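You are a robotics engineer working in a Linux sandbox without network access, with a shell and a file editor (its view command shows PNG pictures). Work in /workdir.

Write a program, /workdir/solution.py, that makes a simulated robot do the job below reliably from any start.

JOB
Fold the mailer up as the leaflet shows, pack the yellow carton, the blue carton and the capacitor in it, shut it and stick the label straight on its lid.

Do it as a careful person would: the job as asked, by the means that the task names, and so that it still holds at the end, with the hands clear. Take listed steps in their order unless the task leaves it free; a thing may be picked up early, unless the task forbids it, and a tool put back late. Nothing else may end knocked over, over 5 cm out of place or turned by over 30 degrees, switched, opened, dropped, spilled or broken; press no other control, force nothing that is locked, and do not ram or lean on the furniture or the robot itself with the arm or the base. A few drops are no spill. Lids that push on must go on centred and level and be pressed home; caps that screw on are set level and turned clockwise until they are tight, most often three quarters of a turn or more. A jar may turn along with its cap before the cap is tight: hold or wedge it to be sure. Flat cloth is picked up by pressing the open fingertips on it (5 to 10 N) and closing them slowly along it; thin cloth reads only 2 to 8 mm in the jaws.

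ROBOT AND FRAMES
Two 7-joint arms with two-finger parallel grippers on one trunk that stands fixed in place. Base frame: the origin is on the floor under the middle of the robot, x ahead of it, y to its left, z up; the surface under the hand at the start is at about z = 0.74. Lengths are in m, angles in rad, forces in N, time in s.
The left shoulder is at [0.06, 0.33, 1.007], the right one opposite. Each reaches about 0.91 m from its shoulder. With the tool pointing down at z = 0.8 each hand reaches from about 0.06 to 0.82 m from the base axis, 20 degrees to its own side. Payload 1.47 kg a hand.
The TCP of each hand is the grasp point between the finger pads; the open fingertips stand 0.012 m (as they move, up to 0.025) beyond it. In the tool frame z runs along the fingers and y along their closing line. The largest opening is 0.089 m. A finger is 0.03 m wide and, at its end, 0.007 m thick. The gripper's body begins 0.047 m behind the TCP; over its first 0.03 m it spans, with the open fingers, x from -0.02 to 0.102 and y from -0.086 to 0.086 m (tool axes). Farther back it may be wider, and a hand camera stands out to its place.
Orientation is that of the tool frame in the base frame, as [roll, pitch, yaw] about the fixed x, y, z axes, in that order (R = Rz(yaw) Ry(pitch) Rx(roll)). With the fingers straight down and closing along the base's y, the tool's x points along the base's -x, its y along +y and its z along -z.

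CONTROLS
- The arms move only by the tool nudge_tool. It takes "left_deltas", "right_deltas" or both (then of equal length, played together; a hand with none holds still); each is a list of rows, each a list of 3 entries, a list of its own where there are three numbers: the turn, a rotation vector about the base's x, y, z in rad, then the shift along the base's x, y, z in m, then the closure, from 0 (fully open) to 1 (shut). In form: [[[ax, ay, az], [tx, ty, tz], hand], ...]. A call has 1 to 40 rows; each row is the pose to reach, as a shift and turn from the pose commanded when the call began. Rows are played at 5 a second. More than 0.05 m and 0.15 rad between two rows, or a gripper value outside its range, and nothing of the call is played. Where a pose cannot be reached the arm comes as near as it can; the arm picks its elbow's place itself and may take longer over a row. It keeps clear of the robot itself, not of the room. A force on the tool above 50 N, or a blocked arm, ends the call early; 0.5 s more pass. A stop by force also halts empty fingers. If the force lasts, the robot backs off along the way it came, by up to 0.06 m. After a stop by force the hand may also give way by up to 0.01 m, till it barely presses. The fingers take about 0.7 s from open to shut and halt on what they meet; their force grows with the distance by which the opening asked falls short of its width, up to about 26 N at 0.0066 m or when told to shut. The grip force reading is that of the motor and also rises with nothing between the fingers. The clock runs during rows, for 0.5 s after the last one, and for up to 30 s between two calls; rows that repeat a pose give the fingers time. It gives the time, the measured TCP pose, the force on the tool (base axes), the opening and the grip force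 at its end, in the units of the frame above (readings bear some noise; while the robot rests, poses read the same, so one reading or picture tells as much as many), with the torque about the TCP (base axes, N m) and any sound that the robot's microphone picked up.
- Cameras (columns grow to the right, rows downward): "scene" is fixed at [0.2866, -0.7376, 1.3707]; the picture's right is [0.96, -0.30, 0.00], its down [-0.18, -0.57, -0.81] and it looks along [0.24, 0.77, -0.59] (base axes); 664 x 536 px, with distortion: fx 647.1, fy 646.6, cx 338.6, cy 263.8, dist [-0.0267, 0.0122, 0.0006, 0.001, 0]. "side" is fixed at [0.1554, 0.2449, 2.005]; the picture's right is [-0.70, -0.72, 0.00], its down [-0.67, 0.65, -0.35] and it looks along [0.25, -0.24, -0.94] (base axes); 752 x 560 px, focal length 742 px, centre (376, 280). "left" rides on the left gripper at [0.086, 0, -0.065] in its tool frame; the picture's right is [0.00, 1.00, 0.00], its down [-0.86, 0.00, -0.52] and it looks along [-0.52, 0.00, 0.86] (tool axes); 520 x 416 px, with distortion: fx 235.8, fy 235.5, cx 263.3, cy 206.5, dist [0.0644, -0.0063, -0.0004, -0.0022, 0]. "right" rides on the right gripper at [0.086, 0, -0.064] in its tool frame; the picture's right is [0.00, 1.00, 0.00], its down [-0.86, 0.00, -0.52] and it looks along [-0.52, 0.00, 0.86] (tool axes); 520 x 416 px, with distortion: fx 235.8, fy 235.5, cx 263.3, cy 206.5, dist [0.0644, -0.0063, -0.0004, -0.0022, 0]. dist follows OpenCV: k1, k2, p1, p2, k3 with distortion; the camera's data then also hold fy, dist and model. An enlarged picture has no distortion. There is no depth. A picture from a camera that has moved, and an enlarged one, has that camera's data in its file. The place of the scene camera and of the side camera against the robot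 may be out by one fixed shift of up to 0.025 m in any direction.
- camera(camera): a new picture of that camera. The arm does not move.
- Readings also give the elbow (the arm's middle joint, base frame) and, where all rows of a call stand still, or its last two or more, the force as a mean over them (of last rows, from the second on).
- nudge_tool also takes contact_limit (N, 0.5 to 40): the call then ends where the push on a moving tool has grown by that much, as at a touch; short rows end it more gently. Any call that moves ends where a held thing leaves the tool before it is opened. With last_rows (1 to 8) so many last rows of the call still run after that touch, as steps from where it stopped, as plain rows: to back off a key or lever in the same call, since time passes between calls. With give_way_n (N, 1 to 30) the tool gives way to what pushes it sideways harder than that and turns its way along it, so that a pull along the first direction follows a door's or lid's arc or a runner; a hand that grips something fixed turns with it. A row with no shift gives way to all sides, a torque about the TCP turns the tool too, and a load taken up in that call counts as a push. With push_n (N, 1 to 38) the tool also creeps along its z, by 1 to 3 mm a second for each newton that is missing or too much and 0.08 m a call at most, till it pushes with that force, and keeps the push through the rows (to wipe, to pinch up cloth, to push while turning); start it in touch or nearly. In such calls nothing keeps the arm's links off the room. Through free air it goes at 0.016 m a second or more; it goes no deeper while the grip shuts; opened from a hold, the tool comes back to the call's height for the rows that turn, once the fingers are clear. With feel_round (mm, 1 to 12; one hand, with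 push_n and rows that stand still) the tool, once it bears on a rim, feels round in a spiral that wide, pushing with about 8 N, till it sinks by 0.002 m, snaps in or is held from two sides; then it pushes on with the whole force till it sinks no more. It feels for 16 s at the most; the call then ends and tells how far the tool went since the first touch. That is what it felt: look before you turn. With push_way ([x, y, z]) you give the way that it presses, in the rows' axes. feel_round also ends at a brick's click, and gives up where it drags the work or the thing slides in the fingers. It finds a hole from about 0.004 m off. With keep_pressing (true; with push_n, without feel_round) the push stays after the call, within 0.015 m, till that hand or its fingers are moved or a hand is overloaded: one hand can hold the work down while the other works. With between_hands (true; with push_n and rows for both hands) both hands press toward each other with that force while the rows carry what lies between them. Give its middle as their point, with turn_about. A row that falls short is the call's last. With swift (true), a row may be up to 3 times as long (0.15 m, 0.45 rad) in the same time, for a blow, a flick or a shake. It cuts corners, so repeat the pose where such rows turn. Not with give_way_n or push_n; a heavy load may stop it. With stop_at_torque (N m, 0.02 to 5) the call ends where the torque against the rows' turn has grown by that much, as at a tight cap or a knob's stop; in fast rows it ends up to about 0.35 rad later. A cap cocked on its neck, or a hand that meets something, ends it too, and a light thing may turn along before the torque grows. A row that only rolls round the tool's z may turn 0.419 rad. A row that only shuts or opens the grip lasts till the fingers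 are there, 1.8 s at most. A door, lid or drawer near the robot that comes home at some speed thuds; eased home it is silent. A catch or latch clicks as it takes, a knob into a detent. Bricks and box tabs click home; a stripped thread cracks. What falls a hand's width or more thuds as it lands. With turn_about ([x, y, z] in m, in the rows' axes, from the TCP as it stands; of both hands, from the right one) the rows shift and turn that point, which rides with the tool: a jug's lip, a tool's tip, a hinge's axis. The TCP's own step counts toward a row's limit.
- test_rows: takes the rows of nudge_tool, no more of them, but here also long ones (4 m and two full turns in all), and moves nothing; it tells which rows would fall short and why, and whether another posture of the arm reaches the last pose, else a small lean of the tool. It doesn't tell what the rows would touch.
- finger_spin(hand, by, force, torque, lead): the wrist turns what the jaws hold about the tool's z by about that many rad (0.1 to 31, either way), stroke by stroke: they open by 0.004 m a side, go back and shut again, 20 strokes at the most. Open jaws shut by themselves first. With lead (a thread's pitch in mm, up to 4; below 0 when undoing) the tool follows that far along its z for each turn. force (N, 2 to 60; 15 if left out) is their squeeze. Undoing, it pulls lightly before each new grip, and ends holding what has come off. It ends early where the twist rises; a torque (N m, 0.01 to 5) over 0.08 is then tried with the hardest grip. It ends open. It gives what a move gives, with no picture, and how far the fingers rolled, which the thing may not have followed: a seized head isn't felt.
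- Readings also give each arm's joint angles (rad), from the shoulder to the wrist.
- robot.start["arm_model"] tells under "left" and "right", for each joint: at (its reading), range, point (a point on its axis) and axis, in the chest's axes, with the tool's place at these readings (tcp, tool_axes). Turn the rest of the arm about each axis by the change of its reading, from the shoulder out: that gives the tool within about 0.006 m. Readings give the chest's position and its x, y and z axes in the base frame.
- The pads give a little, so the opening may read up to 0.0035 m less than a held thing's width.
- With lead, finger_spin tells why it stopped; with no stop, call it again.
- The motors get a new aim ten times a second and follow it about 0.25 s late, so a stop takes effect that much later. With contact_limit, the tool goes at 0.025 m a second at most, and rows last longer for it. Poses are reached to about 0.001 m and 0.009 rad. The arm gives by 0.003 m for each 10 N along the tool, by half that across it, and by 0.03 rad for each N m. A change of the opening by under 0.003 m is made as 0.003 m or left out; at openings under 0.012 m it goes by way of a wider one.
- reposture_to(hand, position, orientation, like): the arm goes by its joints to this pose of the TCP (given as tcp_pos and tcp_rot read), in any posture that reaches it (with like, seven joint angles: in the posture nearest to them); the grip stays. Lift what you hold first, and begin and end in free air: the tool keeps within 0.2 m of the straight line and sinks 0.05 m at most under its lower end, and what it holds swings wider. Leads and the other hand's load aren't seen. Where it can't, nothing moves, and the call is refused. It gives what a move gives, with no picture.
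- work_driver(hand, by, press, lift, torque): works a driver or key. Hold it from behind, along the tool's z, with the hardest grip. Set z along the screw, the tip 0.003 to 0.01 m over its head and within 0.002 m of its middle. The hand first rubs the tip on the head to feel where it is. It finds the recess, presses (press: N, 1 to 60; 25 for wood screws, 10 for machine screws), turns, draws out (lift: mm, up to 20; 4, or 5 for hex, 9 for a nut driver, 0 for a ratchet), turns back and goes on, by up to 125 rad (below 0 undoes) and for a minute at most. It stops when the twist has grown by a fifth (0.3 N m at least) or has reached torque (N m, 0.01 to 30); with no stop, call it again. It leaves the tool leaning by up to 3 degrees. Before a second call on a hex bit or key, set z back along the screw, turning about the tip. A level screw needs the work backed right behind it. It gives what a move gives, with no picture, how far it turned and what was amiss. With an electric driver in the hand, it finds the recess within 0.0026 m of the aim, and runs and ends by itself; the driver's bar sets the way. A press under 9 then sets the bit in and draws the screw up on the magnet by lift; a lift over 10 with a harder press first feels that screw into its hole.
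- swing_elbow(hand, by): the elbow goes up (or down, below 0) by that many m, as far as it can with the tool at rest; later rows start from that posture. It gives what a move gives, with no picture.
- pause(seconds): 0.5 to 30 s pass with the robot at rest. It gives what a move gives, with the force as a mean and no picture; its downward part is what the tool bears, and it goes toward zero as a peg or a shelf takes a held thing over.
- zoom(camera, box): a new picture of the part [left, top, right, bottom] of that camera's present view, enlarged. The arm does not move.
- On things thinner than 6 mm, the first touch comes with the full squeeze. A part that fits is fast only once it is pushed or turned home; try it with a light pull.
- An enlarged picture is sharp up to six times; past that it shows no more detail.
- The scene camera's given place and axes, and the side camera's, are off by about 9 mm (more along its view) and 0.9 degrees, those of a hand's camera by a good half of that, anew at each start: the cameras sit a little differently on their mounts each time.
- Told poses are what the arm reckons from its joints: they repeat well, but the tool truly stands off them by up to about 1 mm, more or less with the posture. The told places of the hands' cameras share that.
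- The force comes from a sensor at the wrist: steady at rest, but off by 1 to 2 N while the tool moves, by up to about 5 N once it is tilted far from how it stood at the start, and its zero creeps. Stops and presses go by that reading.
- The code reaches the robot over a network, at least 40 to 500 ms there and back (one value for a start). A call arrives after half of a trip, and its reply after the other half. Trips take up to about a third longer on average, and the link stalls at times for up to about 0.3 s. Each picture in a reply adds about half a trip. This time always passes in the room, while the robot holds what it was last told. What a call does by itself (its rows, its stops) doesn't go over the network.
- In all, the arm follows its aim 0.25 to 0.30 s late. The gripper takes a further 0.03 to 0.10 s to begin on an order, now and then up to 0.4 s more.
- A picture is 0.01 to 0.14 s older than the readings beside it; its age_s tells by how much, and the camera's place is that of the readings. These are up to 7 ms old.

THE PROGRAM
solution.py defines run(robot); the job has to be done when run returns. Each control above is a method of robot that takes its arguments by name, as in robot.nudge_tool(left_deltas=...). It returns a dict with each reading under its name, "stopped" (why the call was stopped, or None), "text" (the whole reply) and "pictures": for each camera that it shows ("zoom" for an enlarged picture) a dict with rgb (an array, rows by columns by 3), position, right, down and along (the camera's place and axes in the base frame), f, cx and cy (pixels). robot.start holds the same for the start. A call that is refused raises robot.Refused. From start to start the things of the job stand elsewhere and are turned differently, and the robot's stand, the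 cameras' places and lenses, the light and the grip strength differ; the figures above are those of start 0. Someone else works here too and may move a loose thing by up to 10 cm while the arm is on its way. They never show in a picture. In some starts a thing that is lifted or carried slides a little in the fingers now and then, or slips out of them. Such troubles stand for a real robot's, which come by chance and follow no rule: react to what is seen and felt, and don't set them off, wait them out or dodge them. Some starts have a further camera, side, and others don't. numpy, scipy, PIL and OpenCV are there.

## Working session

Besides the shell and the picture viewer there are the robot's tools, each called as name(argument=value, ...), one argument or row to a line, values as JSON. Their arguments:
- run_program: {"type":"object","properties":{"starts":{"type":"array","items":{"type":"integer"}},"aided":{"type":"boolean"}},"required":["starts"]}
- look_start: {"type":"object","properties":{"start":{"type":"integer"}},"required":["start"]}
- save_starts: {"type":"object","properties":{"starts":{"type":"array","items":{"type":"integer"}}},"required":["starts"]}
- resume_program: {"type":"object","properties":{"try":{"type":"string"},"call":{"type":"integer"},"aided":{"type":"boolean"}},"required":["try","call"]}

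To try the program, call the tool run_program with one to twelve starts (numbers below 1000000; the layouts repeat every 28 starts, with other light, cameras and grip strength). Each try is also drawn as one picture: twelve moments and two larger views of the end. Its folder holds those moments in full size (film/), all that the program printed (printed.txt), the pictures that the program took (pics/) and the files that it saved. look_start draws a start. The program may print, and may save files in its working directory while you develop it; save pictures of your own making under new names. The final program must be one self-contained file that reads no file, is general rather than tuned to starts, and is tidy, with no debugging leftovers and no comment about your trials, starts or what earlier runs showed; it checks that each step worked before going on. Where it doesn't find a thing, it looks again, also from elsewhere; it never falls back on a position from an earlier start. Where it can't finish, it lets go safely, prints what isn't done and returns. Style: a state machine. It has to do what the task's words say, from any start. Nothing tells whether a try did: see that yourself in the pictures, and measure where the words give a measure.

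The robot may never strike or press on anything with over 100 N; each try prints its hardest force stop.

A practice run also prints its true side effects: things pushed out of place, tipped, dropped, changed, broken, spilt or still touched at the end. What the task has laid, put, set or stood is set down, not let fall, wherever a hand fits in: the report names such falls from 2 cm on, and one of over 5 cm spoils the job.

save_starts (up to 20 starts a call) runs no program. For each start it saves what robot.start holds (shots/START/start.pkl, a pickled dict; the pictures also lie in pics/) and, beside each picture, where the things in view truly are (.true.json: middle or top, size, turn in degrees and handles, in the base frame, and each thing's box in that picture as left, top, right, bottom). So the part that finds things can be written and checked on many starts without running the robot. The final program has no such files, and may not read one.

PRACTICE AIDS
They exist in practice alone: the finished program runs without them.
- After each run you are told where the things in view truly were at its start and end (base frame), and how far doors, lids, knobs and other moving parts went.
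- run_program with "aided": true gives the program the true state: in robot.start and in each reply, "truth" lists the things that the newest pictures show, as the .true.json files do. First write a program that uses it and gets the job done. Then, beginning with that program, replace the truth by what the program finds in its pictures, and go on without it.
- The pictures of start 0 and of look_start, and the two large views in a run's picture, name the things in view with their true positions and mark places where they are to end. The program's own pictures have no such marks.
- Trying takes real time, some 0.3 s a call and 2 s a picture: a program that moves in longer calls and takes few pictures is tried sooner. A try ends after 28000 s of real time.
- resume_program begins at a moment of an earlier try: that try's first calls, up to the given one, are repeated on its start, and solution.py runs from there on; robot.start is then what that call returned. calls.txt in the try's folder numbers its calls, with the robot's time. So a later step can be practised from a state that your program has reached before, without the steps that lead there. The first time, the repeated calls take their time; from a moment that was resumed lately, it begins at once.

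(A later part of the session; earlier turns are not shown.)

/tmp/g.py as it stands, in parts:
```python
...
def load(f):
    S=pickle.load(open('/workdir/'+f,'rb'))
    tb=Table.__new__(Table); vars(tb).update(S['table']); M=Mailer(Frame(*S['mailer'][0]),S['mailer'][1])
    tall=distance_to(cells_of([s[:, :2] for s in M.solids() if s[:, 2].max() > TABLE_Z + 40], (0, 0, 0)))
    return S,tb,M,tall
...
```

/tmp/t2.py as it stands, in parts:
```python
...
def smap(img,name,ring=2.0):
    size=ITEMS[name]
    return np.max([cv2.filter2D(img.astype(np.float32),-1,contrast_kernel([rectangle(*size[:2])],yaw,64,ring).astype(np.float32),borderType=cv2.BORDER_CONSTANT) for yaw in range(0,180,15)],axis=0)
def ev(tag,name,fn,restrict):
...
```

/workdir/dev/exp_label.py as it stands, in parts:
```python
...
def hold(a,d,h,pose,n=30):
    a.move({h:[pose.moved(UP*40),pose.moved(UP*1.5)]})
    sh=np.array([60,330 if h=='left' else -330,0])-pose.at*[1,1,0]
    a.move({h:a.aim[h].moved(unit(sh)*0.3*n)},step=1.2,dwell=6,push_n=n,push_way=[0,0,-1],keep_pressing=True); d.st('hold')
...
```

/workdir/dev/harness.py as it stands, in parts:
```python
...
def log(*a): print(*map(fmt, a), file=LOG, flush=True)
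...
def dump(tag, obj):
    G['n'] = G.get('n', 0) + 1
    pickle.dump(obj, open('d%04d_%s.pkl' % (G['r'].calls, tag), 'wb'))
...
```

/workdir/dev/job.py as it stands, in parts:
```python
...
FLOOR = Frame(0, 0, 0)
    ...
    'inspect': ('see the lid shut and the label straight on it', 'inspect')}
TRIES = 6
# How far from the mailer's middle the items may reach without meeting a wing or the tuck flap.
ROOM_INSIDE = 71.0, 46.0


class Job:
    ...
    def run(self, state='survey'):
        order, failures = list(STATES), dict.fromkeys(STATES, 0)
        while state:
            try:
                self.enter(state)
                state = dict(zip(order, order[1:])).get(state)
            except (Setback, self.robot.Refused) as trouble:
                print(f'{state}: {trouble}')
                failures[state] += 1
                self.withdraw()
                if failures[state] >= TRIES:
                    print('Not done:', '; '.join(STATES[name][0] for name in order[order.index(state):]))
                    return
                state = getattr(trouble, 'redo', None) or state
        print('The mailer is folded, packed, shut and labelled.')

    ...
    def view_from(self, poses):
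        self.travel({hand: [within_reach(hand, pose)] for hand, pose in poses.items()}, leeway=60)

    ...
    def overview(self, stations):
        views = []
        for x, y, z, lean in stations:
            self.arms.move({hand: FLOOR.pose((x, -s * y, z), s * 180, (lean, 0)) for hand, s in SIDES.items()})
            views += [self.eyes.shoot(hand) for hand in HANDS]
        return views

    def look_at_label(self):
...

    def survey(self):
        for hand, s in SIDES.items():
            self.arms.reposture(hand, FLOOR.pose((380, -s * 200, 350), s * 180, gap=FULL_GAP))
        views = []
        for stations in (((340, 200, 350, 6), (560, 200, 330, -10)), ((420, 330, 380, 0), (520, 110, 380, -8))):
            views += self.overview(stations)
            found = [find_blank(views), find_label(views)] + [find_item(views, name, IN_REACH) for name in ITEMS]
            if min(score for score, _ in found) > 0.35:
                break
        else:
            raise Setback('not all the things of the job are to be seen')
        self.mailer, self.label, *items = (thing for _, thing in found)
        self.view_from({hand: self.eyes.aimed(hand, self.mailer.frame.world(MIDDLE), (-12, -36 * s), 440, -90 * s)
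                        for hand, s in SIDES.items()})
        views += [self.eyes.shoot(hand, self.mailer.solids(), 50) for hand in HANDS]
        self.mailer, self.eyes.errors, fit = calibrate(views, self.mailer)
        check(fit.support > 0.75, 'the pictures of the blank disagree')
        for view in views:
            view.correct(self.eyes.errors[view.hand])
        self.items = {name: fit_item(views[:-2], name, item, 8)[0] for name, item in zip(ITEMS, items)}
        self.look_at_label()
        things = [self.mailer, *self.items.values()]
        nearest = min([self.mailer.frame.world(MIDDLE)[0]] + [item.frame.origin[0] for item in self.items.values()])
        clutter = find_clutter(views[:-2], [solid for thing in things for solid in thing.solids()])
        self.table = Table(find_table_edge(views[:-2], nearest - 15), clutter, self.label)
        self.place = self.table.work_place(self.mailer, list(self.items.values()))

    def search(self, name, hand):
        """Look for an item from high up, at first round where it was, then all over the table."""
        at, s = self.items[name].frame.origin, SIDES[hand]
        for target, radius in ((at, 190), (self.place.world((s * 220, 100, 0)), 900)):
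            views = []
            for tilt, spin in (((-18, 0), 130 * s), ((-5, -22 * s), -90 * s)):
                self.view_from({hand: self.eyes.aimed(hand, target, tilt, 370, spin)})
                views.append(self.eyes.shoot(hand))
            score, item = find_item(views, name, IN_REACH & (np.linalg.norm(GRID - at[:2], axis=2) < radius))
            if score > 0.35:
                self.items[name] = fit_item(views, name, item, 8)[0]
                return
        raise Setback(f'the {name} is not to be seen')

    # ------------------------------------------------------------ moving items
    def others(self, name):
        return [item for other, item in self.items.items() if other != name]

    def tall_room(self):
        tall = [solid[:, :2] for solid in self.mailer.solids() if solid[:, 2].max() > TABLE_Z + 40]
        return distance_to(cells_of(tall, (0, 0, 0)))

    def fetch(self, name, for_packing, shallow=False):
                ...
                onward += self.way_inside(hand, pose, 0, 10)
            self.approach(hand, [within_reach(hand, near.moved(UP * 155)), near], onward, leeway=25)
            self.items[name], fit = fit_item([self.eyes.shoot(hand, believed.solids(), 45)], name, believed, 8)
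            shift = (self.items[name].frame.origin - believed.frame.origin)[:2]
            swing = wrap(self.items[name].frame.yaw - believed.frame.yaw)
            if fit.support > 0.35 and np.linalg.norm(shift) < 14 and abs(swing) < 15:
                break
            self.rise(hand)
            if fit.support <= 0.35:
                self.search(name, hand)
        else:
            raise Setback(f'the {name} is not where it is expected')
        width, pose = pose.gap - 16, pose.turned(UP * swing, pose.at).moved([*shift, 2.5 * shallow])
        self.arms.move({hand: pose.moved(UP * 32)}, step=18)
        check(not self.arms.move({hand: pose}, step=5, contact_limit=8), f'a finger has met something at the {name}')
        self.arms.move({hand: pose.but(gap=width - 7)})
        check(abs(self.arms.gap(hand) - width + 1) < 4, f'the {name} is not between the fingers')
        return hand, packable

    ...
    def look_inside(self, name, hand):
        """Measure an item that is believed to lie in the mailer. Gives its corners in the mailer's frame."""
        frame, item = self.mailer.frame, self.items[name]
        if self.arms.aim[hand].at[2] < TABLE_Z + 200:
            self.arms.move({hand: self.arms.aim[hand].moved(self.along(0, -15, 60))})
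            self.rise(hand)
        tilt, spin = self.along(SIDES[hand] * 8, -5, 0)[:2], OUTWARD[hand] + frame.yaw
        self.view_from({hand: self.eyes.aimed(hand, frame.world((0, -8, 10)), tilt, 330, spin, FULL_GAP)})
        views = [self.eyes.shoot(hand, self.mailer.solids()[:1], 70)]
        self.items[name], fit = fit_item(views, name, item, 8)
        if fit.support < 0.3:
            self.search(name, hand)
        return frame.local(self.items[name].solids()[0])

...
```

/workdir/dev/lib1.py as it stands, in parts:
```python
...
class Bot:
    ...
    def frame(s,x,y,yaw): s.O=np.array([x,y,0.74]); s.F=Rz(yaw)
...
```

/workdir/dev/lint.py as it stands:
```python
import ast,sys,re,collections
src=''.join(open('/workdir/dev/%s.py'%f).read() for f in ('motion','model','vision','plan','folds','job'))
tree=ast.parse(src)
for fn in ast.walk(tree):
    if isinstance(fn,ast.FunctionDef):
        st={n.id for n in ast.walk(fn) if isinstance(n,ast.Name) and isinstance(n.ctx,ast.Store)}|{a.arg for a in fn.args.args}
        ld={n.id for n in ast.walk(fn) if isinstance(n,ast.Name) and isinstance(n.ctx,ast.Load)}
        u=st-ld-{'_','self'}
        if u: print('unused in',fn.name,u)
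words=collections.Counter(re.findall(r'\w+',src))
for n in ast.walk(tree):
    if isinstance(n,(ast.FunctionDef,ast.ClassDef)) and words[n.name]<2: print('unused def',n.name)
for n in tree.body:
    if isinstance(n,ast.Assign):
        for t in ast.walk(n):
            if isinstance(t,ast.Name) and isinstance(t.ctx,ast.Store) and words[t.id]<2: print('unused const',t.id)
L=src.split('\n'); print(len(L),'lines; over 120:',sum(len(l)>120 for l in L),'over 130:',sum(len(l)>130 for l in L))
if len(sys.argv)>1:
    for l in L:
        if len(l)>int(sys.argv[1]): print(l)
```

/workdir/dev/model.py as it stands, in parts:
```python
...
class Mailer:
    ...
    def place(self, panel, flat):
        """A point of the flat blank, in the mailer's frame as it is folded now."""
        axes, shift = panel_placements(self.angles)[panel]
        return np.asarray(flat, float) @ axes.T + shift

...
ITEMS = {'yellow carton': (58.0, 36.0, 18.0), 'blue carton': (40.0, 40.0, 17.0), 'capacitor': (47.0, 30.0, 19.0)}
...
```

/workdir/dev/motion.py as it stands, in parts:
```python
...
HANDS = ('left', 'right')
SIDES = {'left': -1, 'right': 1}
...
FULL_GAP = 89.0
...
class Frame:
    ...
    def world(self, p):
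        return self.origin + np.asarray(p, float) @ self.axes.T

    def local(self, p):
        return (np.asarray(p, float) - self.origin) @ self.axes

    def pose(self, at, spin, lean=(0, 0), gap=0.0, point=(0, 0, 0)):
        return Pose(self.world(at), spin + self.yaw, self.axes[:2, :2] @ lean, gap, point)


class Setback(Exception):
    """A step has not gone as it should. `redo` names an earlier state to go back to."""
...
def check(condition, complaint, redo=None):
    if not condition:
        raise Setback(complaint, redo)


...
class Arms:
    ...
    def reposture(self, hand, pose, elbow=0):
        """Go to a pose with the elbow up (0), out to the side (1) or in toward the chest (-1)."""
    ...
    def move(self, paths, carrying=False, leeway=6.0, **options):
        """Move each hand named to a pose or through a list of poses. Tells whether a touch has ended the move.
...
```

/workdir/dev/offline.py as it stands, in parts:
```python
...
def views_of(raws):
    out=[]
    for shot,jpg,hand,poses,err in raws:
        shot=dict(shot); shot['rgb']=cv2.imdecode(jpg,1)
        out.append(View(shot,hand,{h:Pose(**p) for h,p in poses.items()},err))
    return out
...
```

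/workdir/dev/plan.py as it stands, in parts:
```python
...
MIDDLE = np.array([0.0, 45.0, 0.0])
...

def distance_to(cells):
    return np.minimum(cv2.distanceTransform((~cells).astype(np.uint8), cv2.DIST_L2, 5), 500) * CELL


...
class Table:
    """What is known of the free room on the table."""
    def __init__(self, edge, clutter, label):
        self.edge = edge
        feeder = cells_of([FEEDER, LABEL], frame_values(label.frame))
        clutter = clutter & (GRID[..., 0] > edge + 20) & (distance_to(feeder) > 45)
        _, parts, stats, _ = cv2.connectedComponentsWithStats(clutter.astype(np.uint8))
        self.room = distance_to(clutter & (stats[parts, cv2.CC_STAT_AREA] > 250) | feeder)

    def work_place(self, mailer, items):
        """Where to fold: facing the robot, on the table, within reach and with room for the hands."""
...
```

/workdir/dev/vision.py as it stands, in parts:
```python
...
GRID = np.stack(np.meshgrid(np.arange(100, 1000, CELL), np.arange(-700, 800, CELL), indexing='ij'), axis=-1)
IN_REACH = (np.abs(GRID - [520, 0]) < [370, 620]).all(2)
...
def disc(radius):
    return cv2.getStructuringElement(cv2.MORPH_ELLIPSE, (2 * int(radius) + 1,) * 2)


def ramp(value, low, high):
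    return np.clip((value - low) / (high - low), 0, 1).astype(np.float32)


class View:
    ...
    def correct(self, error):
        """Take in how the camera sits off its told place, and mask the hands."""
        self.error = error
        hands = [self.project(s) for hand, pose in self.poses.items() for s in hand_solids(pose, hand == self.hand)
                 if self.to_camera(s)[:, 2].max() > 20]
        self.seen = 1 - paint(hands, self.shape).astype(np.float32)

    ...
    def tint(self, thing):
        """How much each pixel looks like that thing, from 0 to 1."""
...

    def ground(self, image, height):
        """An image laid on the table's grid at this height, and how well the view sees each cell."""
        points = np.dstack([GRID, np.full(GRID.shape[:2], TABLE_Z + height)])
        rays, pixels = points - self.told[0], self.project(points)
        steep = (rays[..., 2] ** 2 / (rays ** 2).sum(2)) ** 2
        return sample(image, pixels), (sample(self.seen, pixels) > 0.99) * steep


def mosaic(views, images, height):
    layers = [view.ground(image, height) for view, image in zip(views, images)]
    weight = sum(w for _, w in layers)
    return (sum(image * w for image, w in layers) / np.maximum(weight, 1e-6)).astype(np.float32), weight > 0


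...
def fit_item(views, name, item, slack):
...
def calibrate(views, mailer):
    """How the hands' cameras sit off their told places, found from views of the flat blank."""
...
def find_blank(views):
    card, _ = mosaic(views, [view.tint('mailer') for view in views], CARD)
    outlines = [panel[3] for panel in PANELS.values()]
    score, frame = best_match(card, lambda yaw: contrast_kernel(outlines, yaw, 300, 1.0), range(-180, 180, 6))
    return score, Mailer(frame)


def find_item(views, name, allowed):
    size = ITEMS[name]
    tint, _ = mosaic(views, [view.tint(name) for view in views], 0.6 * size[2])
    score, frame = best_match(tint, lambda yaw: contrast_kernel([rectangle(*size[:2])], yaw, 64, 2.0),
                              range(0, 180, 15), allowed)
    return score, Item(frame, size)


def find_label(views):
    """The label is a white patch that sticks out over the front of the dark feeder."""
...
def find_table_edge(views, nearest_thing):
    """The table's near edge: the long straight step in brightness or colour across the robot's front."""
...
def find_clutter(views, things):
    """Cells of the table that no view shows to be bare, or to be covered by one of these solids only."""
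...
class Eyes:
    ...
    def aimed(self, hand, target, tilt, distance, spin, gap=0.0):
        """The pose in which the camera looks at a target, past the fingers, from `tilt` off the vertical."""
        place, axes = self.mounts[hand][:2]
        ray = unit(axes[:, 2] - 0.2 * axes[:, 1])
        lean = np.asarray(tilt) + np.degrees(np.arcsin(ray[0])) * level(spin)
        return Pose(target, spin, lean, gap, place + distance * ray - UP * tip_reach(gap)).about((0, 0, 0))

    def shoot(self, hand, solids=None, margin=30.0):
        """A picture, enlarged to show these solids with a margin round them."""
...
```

View /workdir/v/show.png

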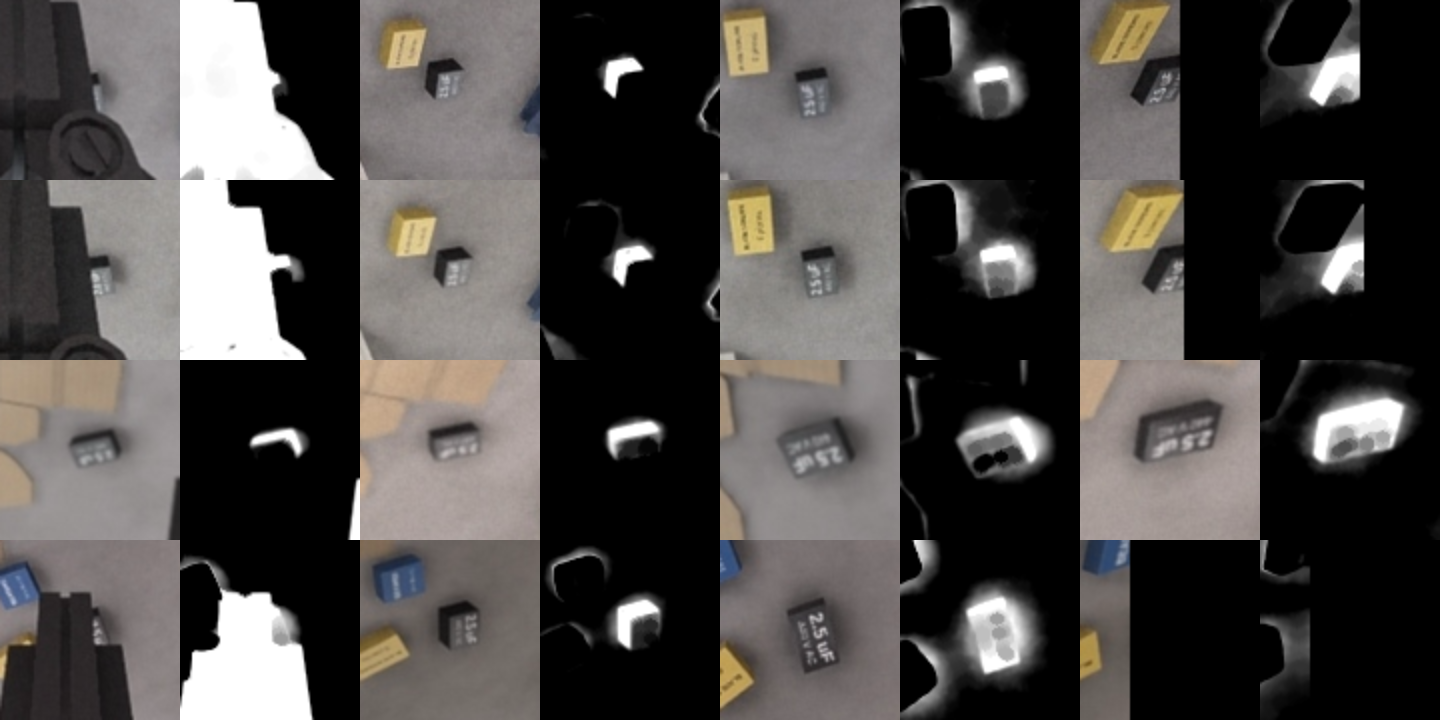

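```bash
cd /workdir && for f in runs/081_*/log.txt runs/086_*/log.txt; do grep -a 'item .* capa' $f | tail -n +2 | grep -av 'err \[[0-9][0-9][0-9]' | awk '{printf "%s ", $5}'; done | tr ' ' '\n' | sort -n | tr '\n' ' '; echo; for f in runs/081_*/log.txt runs/086_*/log.txt; do grep -a 'item .* \(yell\|blue\)' $f | tail -n +3 | awk '{printf "%s ", $5}'; done | tr ' ' '\n' | sort -n | head -20 | tr '\n' ' '; echo; grep -a 'item .* capa' runs/086_start1{25,36}/log.txt | cut -c14-100
cat > /tmp/t.py <<'E'
import sys; sys.path.insert(0,'/workdir/dev')
exec(open('/workdir/dev/offline.py').read().split("if __name__")[0])
import glob
O=pickle.load(open('/tmp/mos.pkl','rb'))
for k,o in O.items():
    D=pickle.load(open(glob.glob('/workdir/runs/%s/d*_survey.pkl'%k)[0],'rb')); V=views_of(D['views'])[:-2]
    def grey(v,r):
        return ramp(cv2.dilate(np.abs(cv2.GaussianBlur(v.warm,(0,0),1.5)),disc(r)),.3,.15)
    def text(v,r,lo,hi):
        return ramp(cv2.GaussianBlur(cv2.morphologyEx(v.bright,cv2.MORPH_TOPHAT,disc(r)),(0,0),2),lo,hi)
    def grad(v,lo,hi):
        return ramp(cv2.GaussianBlur(np.hypot(*np.gradient(np.log(v.bright))),(0,0),2),lo,hi)
    for tag,fn in dict(a=lambda v:np.maximum(v.tint('capacitor'),text(v,4,.06,.16)*grey(v,1)),b=lambda v:np.maximum(v.tint('capacitor'),grad(v,.025,.06)*grey(v,3)),c=lambda v:grad(v,.025,.06)*grey(v,3),d=lambda v:text(v,4,.06,.16)*grey(v,1)).items():
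        o['m'][tag]=mosaic(V,[fn(v) for v in V],11 if tag!='d' else 18)[0].astype(np.float16)
pickle.dump(O,open('/tmp/mos.pkl','wb'))
E
python3 /tmp/t.py; cat > /tmp/t3.py <<'E'
exec(open('/tmp/t2.py').read().split("if __name__=='__main__':\n    ev")[0])
for t in 'abcd': ev(t,cap,lambda m:smap(m[t],cap),40)
ev('a unres',cap,lambda m:smap(m['a'],cap),0)
E
python3 /tmp/t3.py
```

```text
0.00 0.38 0.59 0.62 0.63 0.64 0.70 0.70 0.71 0.72 0.73 0.73 0.74 0.74 0.74 0.77 0.77 0.78 0.79 0.80 0.81 0.81 0.81 0.81 0.81 0.81 0.82 0.83 0.83 0.84 0.85 0.87 0.87 0.87 0.87 0.88 0.88 0.90 0.91 0.91 0.91 0.91 0.91 0.93 0.93 0.93 0.94 0.94 0.94 0.94 0.95 0.95 0.96 0.96 0.96 0.96 0.97 0.97 0.97 0.98 0.98 0.98 0.98 0.98 0.98 0.99 0.99 0.99 1.00 1.00 1.00 1.00 1.00 1.00 1.00 1.00 1.00 1.00 1.00 1.00 1.00 1.00 1.00 1.00 1.00 1.00 1.00 
0.40 0.45 0.46 0.46 0.50 0.51 0.51 0.51 0.52 0.57 0.60 0.60 0.60 0.61 0.61 0.62 0.63 0.64 0.64 0.64 
t125/log.txt:  item 13 capa sup 0.00 err [-0,-0.7,0.2]
t125/log.txt:  item 18 capa sup 0.84 err [-1.4,-0.1,0.2]
t125/log.txt:  item 268 capa sup 0.83 err [0.7,-0.6,0.4]
t125/log.txt:  item 285 capa sup 0.38 err [9,7.8,-89.8]
t125/log.txt:  item 289 capa sup 1.00 err [-0.2,0.6,-0.4]
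t125/log.txt:  item 295 capa sup 0.99 err [0.4,-0.7,-0.2]
t125/log.txt:  item 306 capa sup 0.74 err [-1.3,0.3,-2.3]
t125/log.txt:  item 315 capa sup 0.72 err [-1.1,0.8,-2.6]
t136/log.txt:  item 13 capa sup 0.00 err [1.1,0.2,0.2]
t136/log.txt:  item 29 capa sup 1.00 err [-0.1,-0,-0.2]
t136/log.txt:  item 290 capa sup 1.00 err [0.1,0.3,-0.4]
t136/log.txt:  item 307 capa sup 0.00 err [83,10.8,-0.4]
t136/log.txt:  item 314 capa sup 0.73 err [0.9,0.5,-0.1]
t136/log.txt:  item 325 capa sup 0.64 err [0.4,0.9,-0.3]
t136/log.txt:  item 338 capa sup 0.87 err [0.7,1.6,0.3]
t136/log.txt:  item 349 capa sup 0.88 err [0.4,1.8,-0]
a min true 0.36 med 0.78 max false 0.58 [(0.07, 0.36, 0.29, 'start121', [888, 104]), (0.08, 0.5, 0.42, 'start91', [880, -196]), (0.13, 0.45, 0.32, 'start9', [888, 108])]
b min true 0.51 med 0.80 max false 0.60 [(0.1, 0.52, 0.43, 'start9', [868, 196]), (0.11, 0.72, 0.6, 'start77', [884, 148]), (0.14, 0.53, 0.39, 'start9', [868, 200])]
c min true 0.58 med 0.87 max false 0.60 [(0.13, 0.58, 0.45, 'start9', [540, -508]), (0.15, 0.59, 0.45, 'start9', [536, -508]), (0.15, 0.6, 0.45, 'start9', [540, -508])]
d min true 0.18 med 0.45 max false 0.65 [(-0.23, 0.41, 0.64, 'start45', [888, -28]), (-0.21, 0.44, 0.65, 'start21', [876, 216]), (-0.19, 0.18, 0.37, 'start14', [888, 140])]
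a unres min true 0.36 med 0.78 max false 0.58 [(-0.15, 0.36, 0.51, 'start121', [160, 424]), (0.08, 0.5, 0.42, 'start91', [880, -196]), (0.09, 0.56, 0.47, 'start112', [300, -376])]
```

```bash
cd /workdir && cat > /tmp/t3.py <<'E'
exec(open('/tmp/t2.py').read().split("if __name__=='__main__':\n    ev")[0])
ev('mean',cap,lambda m:smap((m['c']+m[cap])/2,cap),40)
ev('mean unres',cap,lambda m:smap((m['c']+m[cap])/2,cap),0)
ev('mean ring3',cap,lambda m:smap((m['c']+m[cap])/2,cap,3),40)
ev('c ring4',cap,lambda m:smap(m['c'],cap,4),40)
ev('c ring4 unres',cap,lambda m:smap(m['c'],cap,4),0)
def wide(img):
    k=disc(16).astype(np.float32); k[8:-8,8:-8]-=disc(8); k=np.pad(np.zeros((1,1),np.float32),16)+k
    return cv2.filter2D(img,-1,k/k.sum())
ev('mean-wide',cap,lambda m:smap((m['c']+m[cap])/2,cap)-wide((m['c']+m[cap])/2),40)
E
python3 /tmp/t3.py
```

```text
mean min true 0.42 med 0.79 max false 0.41 [(0.18, 0.42, 0.24, 'start121', [856, 172]), (0.2, 0.45, 0.25, 'start9', [868, 192]), (0.21, 0.53, 0.32, 'start91', [488, -524])]
mean unres min true 0.42 med 0.79 max false 0.49 [(0.1, 0.42, 0.32, 'start121', [160, 440]), (0.14, 0.6, 0.46, 'start112', [256, -572]), (0.16, 0.45, 0.29, 'start9', [168, -412])]
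mean ring3 min true 0.29 med 0.73 max false 0.34 [(0.13, 0.3, 0.17, 'start9', [864, 192]), (0.16, 0.29, 0.14, 'start121', [856, 172]), (0.16, 0.3, 0.14, 'start9', [560, 220])]
c ring4 min true 0.22 med 0.75 max false 0.36 [(0.04, 0.22, 0.18, 'start9', [660, 596]), (0.07, 0.26, 0.19, 'start9', [868, 192]), (0.08, 0.25, 0.17, 'start9', [660, 600])]
c ring4 unres min true 0.22 med 0.75 max false 0.37 [(-0.0, 0.22, 0.22, 'start9', [168, -416]), (0.03, 0.25, 0.22, 'start9', [168, -424]), (0.04, 0.26, 0.22, 'start9', [168, -424])]
mean-wide min true 0.31 med 0.73 max false 0.24 [(0.18, 0.33, 0.15, 'start9', [864, 192]), (0.19, 0.31, 0.12, 'start121', [856, 180]), (0.19, 0.33, 0.14, 'start9', [560, 220])]
```

```bash
cd /workdir && python3 - <<'E'
p='dev/vision.py'; s=open(p).read()
s=s.replace("""    def ground(self, image, height):""","""    def likeness(self, item):
        \"\"\"How much each pixel speaks for an item. The capacitor's top may gleam, but its lettering always shows.\"\"\"
        if item != 'capacitor':
            return self.tint(item)
        slope = cv2.GaussianBlur(np.hypot(*np.gradient(np.log(self.bright))), (0, 0), 2)
        colour = cv2.dilate(np.abs(cv2.GaussianBlur(self.warm, (0, 0), 1.5)), disc(3))
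        return (self.tint(item) + ramp(slope, 0.025, 0.06) * ramp(colour, 0.3, 0.15)) / 2

    def ground(self, image, height):""")
s=s.replace("tint, _ = mosaic(views, [view.tint(name) for view in views], 0.6 * size[2])","tint, _ = mosaic(views, [view.likeness(name) for view in views], 0.6 * size[2])")
open(p,'w').write(s)
p='dev/plan.py'; s=open(p).read()
s=s.replace("""        self.room = distance_to(clutter & (stats[parts, cv2.CC_STAT_AREA] > 250) | feeder)
""","""        self.room = distance_to(clutter & (stats[parts, cv2.CC_STAT_AREA] > 250) | feeder)
        self.free = IN_REACH & (GRID[..., 0] > edge + 8) & (self.room > 6) & (distance_to(feeder) > 40)
""")
open(p,'w').write(s)
p='dev/job.py'; s=open(p).read()
a=s.index("    def survey(self):"); b=s.index("    # ------------------------------------------------------------ moving items")
s=s[:a]+'''    def survey(self):
        for hand, s in SIDES.items():
            self.arms.reposture(hand, FLOOR.pose((380, -s * 200, 350), s * 180, gap=FULL_GAP))
        views, cartons = [], [name for name in ITEMS if 'carton' in name]
        for stations in STATIONS:
            views += self.overview(stations)
            found = [find_blank(views), find_label(views)] + [find_item(views, name, IN_REACH) for name in cartons]
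            if min(score for score, _ in found) > 0.35:
                break
        else:
            raise Setback('not all the things of the job are to be seen')
        self.mailer, self.label, *items = (thing for _, thing in found)
        self.view_from({hand: self.eyes.aimed(hand, self.mailer.frame.world(MIDDLE), (-12, -36 * s), 440, -90 * s)
                        for hand, s in SIDES.items()})
        aslant = [self.eyes.shoot(hand, self.mailer.solids(), 50) for hand in HANDS]
        self.mailer, self.eyes.errors, fit = calibrate(views + aslant, self.mailer)
        check(fit.support > 0.75, 'the pictures of the blank disagree')
        for view in views:
            view.correct(self.eyes.errors[view.hand])
        self.items = {name: fit_item(views, name, item, 8)[0] for name, item in zip(cartons, items)}
        self.look_at_label()
        nearest = min(self.mailer.frame.world(MIDDLE)[0], *(thing.frame.origin[0] for thing in (self.label, *items)))
        self.table = Table(find_table_edge(views, nearest - 15), False, self.label)
        if not self.identify('capacitor', views, self.table.free):
            self.search_table('capacitor')
        solids = [solid for thing in (self.mailer, *self.items.values()) for solid in thing.solids()]
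        self.table = Table(self.table.edge, find_clutter(views, solids), self.label)
        self.place = self.table.work_place(self.mailer, list(self.items.values()))

    def views_of(self, at, solids=None):
        """Pictures of a spot from high up, one after the other: from the robot's side, and from the hand's own."""
        hand = 'left' if self.place.local(at)[0] < 0 else 'right'
        for tilt, spin in (((-18, 0), 130), ((-5, -22 * SIDES[hand]), -90)):
            self.view_from({hand: self.eyes.aimed(hand, at, tilt, 370, spin * SIDES[hand])})
            yield self.eyes.shoot(hand, solids, 60)

    def identify(self, name, views, allowed):
        """Look straight at the best matches that the views hold. Tells whether one has proved to be the item."""
        for _ in range(3):
            score, match = find_item(views, name, allowed)
            if score < 0.3:
                break
            for view in self.views_of(match.frame.origin, match.solids()):
                item, fit = fit_item([view], name, match, 8)
                if fit.support > 0.45:
                    self.items[name] = item
                    return True
            allowed = allowed & ~around(match.frame.origin, 40)
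        return False

    def search_table(self, name):
        views = [view for stations in STATIONS for view in self.overview(stations)]
        check(self.identify(name, views, self.table.free), f'the {name} is not to be seen')

    def search(self, name):
        """Look for an item that has gone, at first round where it was."""
        at = self.items[name].frame.origin
        if not self.identify(name, list(self.views_of(at)), self.table.free & around(at, 190)):
            self.search_table(name)

'''+s[b:]
s=s.replace("""            self.arms.move({hand: FLOOR.pose((x, -s * y, z), s * 180, (lean, 0)) for hand, s in SIDES.items()})
""","""            self.view_from({hand: FLOOR.pose((x, -s * y, z), s * 180, (lean, 0)) for hand, s in SIDES.items()})
""")
s=s.replace("""            if fit.support <= 0.35:
                self.search(name, hand)
""","""            if fit.support <= 0.35:
                self.search(name)
                hands = HANDS
""")
s=s.replace("""        if fit.support < 0.3:
            self.search(name, hand)
""","""        if fit.support < 0.3:
            self.search(name)
""")
s=s.replace("""TRIES = 6
""","""TRIES = 6
# Where the hands' cameras overlook the table from: x, y (to either side), height and lean, in two rounds.
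STATIONS = ((340, 200, 350, 6), (560, 200, 330, -10)), ((420, 330, 380, 0), (520, 110, 380, -8))
""")
s=s.replace("except (Setback, self.robot.Refused) as trouble:","except (Setback, self.robot.Refused, ValueError, cv2.error) as trouble:")
open(p,'w').write(s)
p='dev/plan.py'; s=open(p).read()
s=s.replace("""def distance_to(cells):""","""def around(point, radius):
    return np.linalg.norm(GRID - point[:2], axis=2) < radius


def distance_to(cells):""")
open(p,'w').write(s)
E
python3 dev/lint.py 120; for r in 124 130; do sed 's/ J\[[^]]*\]//g' runs/086_start$r/log.txt | awk '/== shut/,/== peel/' | grep -a 'shut_lid\|^!!\|look\|lower_lid' | cut -c1-190; done
```

```text
2083 lines; over 120: 0 over 130: 0
  . 394 t939 lower_lid l [-38.5,72.6,184.3] [0.4,-0.5,-0.2] g88.7 r [65.1,-60,36.2] [-0,-0.4,0.2] g0.0 | 
  . 395 t941 lower_lid l [-38.3,49.3,143.6] [1.1,-1.7,4.4] g89.2 r [65.2,-60,36.2] [-0.1,-0.3,0] g0.0 | tuck=108 lid=12 
  . 396 t942 lower_lid l [-38.6,24.5,130.9] [0.2,-0.9,2.8] g31.6 r [65.1,-60,36.1] [0.1,-0.3,0.1] g0.0 | tuck=129 lid=8 
  . 397 t947 lower_lid l [-39.1,-30,78.5] [-1.1,-0.3,1.8] g30.4 r [65.1,-60.1,36.3] [0.4,-1.6,0.4] g0.0 | tuck=125 lid=66 M [-1.4,-4.2,2.2] 
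  . 398 t950 lower_lid l [-39.1,-62.1,82.1] [0.5,0.8,2] g88.7 r [65.1,-60.4,35.8] [0.6,-1.4,0.3] g0.0 | tuck=104 lid=69 M [-0.8,-5.3,4.2] 
  . 400 t952 lower_lid r [83,-86.7,63.2] [0.3,-0.3,0.2] g0.0 | M [-1.7,-4.1,5.2] 
  * 404 t959 shut_lid l [-38.1,-63.4,67.8] [0.2,-0.9,3.2] g89.6 | tuck=100 lid=78 M [-3,-8.9,7.2] stopped in row 5 (left hand): the force on the tool changed by as much as was asked; the com
  * 405 t962 shut_lid l [-37.5,-60.1,66.6] [-1.7,8,25.5] g89.2 | M [-3,-8.9,7.2] stopped in row 6 (left hand): the force on the tool changed by as much as was asked; the commanded pose now l
  . 406 t965 shut_lid l [-38.1,-59.4,64.4] [-1.3,8.4,26.3] g88.7 | M [-3,-8.9,7.2] 
  . 407 t966 shut_lid l [-38.4,-72.2,168.2] [0.4,-0.6,-0.6] g88.7 | M [-4.7,-14.6,8.2] 
!! shut: the lid does not stay shut
  look 416 lr sup 0.68 err [1,-1.6,0.5] lid=80/78 tuck=92/100 moved [-1.4,-16.6,8.7]
  . 417 t983 shut_lid r [229.9,-81.6,260.1] [-0.3,-0.6,-0.2] g0.0 | M [-1,1.6,-0.5] 
  . 419 t987 shut_lid l [-37.7,-66.4,85.9] [0.6,-0.8,-0.1] g88.7 | M [-1,1.6,-0.5] 
  * 420 t989 shut_lid l [-38.3,-63.2,70.8] [0.5,-1.1,2.7] g89.6 | M [-1,1.6,-0.5] stopped in row 5 (left hand): the force on the tool changed by as much as was asked; the commanded pose now 
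  * 421 t992 shut_lid l [-37.5,-60.1,68.6] [0.5,-1.5,3.9] g89.2 | stopped in row 5 (left hand): the force on the tool changed by as much as was asked; the commanded pose now lies on the row'
  . 422 t995 shut_lid l [-37.6,-57.9,65.7] [-2.8,10.7,30.5] g88.4 | 
  . 423 t996 shut_lid l [-38.1,-72,168.6] [0.6,-1,-0.5] g88.7 | M [-1.7,-7.5,1.5] 
!! shut: the lid does not stay shut
  look 430 lr sup 0.68 err [0.2,-0.9,0] lid=80/78 tuck=91/99 Lw=90/96 moved [-1.2,-8.5,1.6]
  . 431 t1007 shut_lid r [229,-79.4,259.9] [-0.3,-0.3,0] g0.0 | 
  . 433 t1011 shut_lid l [-38.2,-66.8,86.7] [0.3,-0.7,0.2] g88.7 | 
  . 434 t1014 shut_lid l [-38.5,-67.5,54.7] [-1.2,2.4,11.9] g89.9 | tuck=88 lid=92 
  . 435 t1015 shut_lid l [-38.7,-72.3,168.6] [0.6,-0.8,-0.4] g88.7 | 
  look 438 lr sup 0.79 err [0.2,1.8,0.2] lid=91/91 Lw=90/96 moved [-0.4,1.8,0.2]
  . 406 t952 lower_lid l [-37.2,70,185.1] [-0.6,0.3,0.3] g88.3 r [66.2,-61,35.4] [-0.5,-0,0.4] g0.0 | M [-0.2,2.3,-0.4] 
  . 407 t954 lower_lid l [-37.6,46.4,141.5] [-0.9,-0.7,4.4] g89.3 r [66.3,-61.1,35.5] [-0.7,0.1,0.1] g0.0 | tuck=107 lid=13 M [-0.2,2.3,-0.4] 
  . 408 t956 lower_lid l [-37.4,22.4,129.7] [0.2,0.1,2.7] g31.9 r [66.4,-61.1,35.4] [-0.7,0.3,0.2] g0.0 | tuck=128 lid=9 
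  * 409 t957 lower_lid l [-37.6,12.3,126.3] [-0.2,1.4,1.1] g31.6 r [66.3,-61.1,35.4] [-0.7,0.7,0.1] g0.0 | lid=17 stopped in row 2 (left hand): the held thing left the tool
  . 410 t961 lower_lid l [-38,-29.8,77.3] [-0.3,-0.2,2.1] g30.1 r [66.3,-61.2,35.5] [-0.5,-0.5,0.4] g0.0 | tuck=123 lid=67 F=90 M [-2.1,-3.4,1.6] 
  . 411 t964 lower_lid l [-38.3,-61.8,81.4] [-1.2,1.3,1.9] g88.7 r [66.2,-61.4,35.4] [-0.5,-0.5,0.3] g0.0 | tuck=104 lid=69 M [-2.9,-6.3,3.6] 
  . 413 t966 lower_lid r [84.8,-88.5,62.2] [-1.2,0.4,0.2] g0.0 | M [-3.8,-4.9,5.6] 
  * 417 t973 shut_lid l [-37.9,-63.6,67.9] [-0.9,0.2,3.7] g89.9 | tuck=100 lid=78 M [-5.2,-9.7,6.6] stopped in row 4 (left hand): the force on the tool changed by as much as was asked; the c
  * 418 t976 shut_lid l [-37.6,-61.5,66.5] [-1.4,-0.9,3.4] g89.3 | M [-5.2,-9.7,6.6] stopped in row 5 (left hand): the force on the tool changed by as much as was asked; the commanded pose n
  . 419 t978 shut_lid l [-38,-58.9,63.9] [-3.4,8.6,25.2] g88.7 | M [-5.3,-9.6,7.6] 
  . 420 t980 shut_lid l [-38.9,-71.3,167.7] [-0.4,0.3,-0.5] g88.7 | M [-6,-15.6,7.6] 
!! shut: the lid does not stay shut
  look 429 lr sup 0.66 err [0.6,-2.7,0.5] lid=80/78 tuck=93/100 moved [-3,-18.9,8.1]
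  . 430 t997 shut_lid r [233.6,-84.8,260.4] [-0.7,0.6,0] g0.0 | M [-0.6,2.7,-0.5] 
  . 432 t1001 shut_lid l [-38.2,-65.5,86.6] [-0.5,-0,-0.1] g88.7 | M [-0.6,2.7,-0.5] 
  * 433 t1003 shut_lid l [-37.6,-62.7,71.2] [-0.3,0.1,3] g89.9 | M [-0.6,2.7,0.5] stopped in row 5 (left hand): the force on the tool changed by as much as was asked; the commanded pose now 
  * 434 t1005 shut_lid l [-37.7,-61.3,69.8] [-0.4,-0.1,2.9] g89.6 | M [-0.6,2.7,0.5] stopped in row 5 (left hand): the force on the tool changed by as much as was asked; the commanded pose n
  . 435 t1008 shut_lid l [-36.9,-57.6,65.5] [-4.7,11.2,30.9] g88.7 | M [-0.8,1.7,0.5] 
  . 436 t1010 shut_lid l [-38.1,-71.8,168.9] [-0.5,0,-0.2] g88.7 | M [-1.6,-7.5,0.5] 
!! shut: the lid does not stay shut
  look 443 lr sup 0.69 err [1.1,-3,0.4] lid=79/77 tuck=93/100 moved [-0.4,-10.5,0.9]
  . 444 t1020 shut_lid r [233.2,-77.7,260.6] [-0.8,0.5,0] g0.0 | M [-1.1,3,-0.4] 
  . 446 t1024 shut_lid l [-37.6,-66.5,88] [-0.8,0.4,0] g88.7 | M [-1.1,3,-0.4] 
  . 447 t1027 shut_lid l [-37.5,-67.7,54.5] [-1.9,3.1,12.1] g89.9 | tuck=88 lid=92 M [-1.1,3,-0.4] 
  . 448 t1029 shut_lid l [-37.9,-72.1,167.9] [-0.7,0.1,-0.5] g88.7 | M [-1,3,0.6] 
  look 451 lr sup 0.67 err [0.6,-1.5,-0.5] lid=91/91 moved [-0.4,1.5,0.1]
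```

```bash
cd /workdir && ls dev && wc -l dev/*.py
```

```text
build.py
clear.py
dbg.py
exp_back.py
exp_ears.py
exp_label.py
exp_lid.py
exp_walls.py
folds.py
harness.py
job.py
joints.py
kin.py
l.sh
lg.sh
lib0.py
lib1.py
lint.py
margins.py
mk.sh
model.py
mont.py
motion.py
offline.py
ops.py
pics.py
places.py
plan.py
regress.py
show.py
show.sh
steps.py
vis.py
vision.py
    13 dev/build.py
    20 dev/clear.py
    89 dev/dbg.py
   474 dev/exp_back.py
   422 dev/exp_ears.py
   556 dev/exp_label.py
   558 dev/exp_lid.py
   418 dev/exp_walls.py
   170 dev/folds.py
   147 dev/harness.py
   878 dev/job.py
    17 dev/joints.py
    37 dev/kin.py
    33 dev/lib0.py
   108 dev/lib1.py
    20 dev/lint.py
    32 dev/margins.py
   111 dev/model.py
    14 dev/mont.py
   309 dev/motion.py
    22 dev/offline.py
    26 dev/ops.py
     7 dev/pics.py
     6 dev/places.py
   223 dev/plan.py
    25 dev/regress.py
    31 dev/show.py
   187 dev/steps.py
    18 dev/vis.py
   391 dev/vision.py
  5362 total
```

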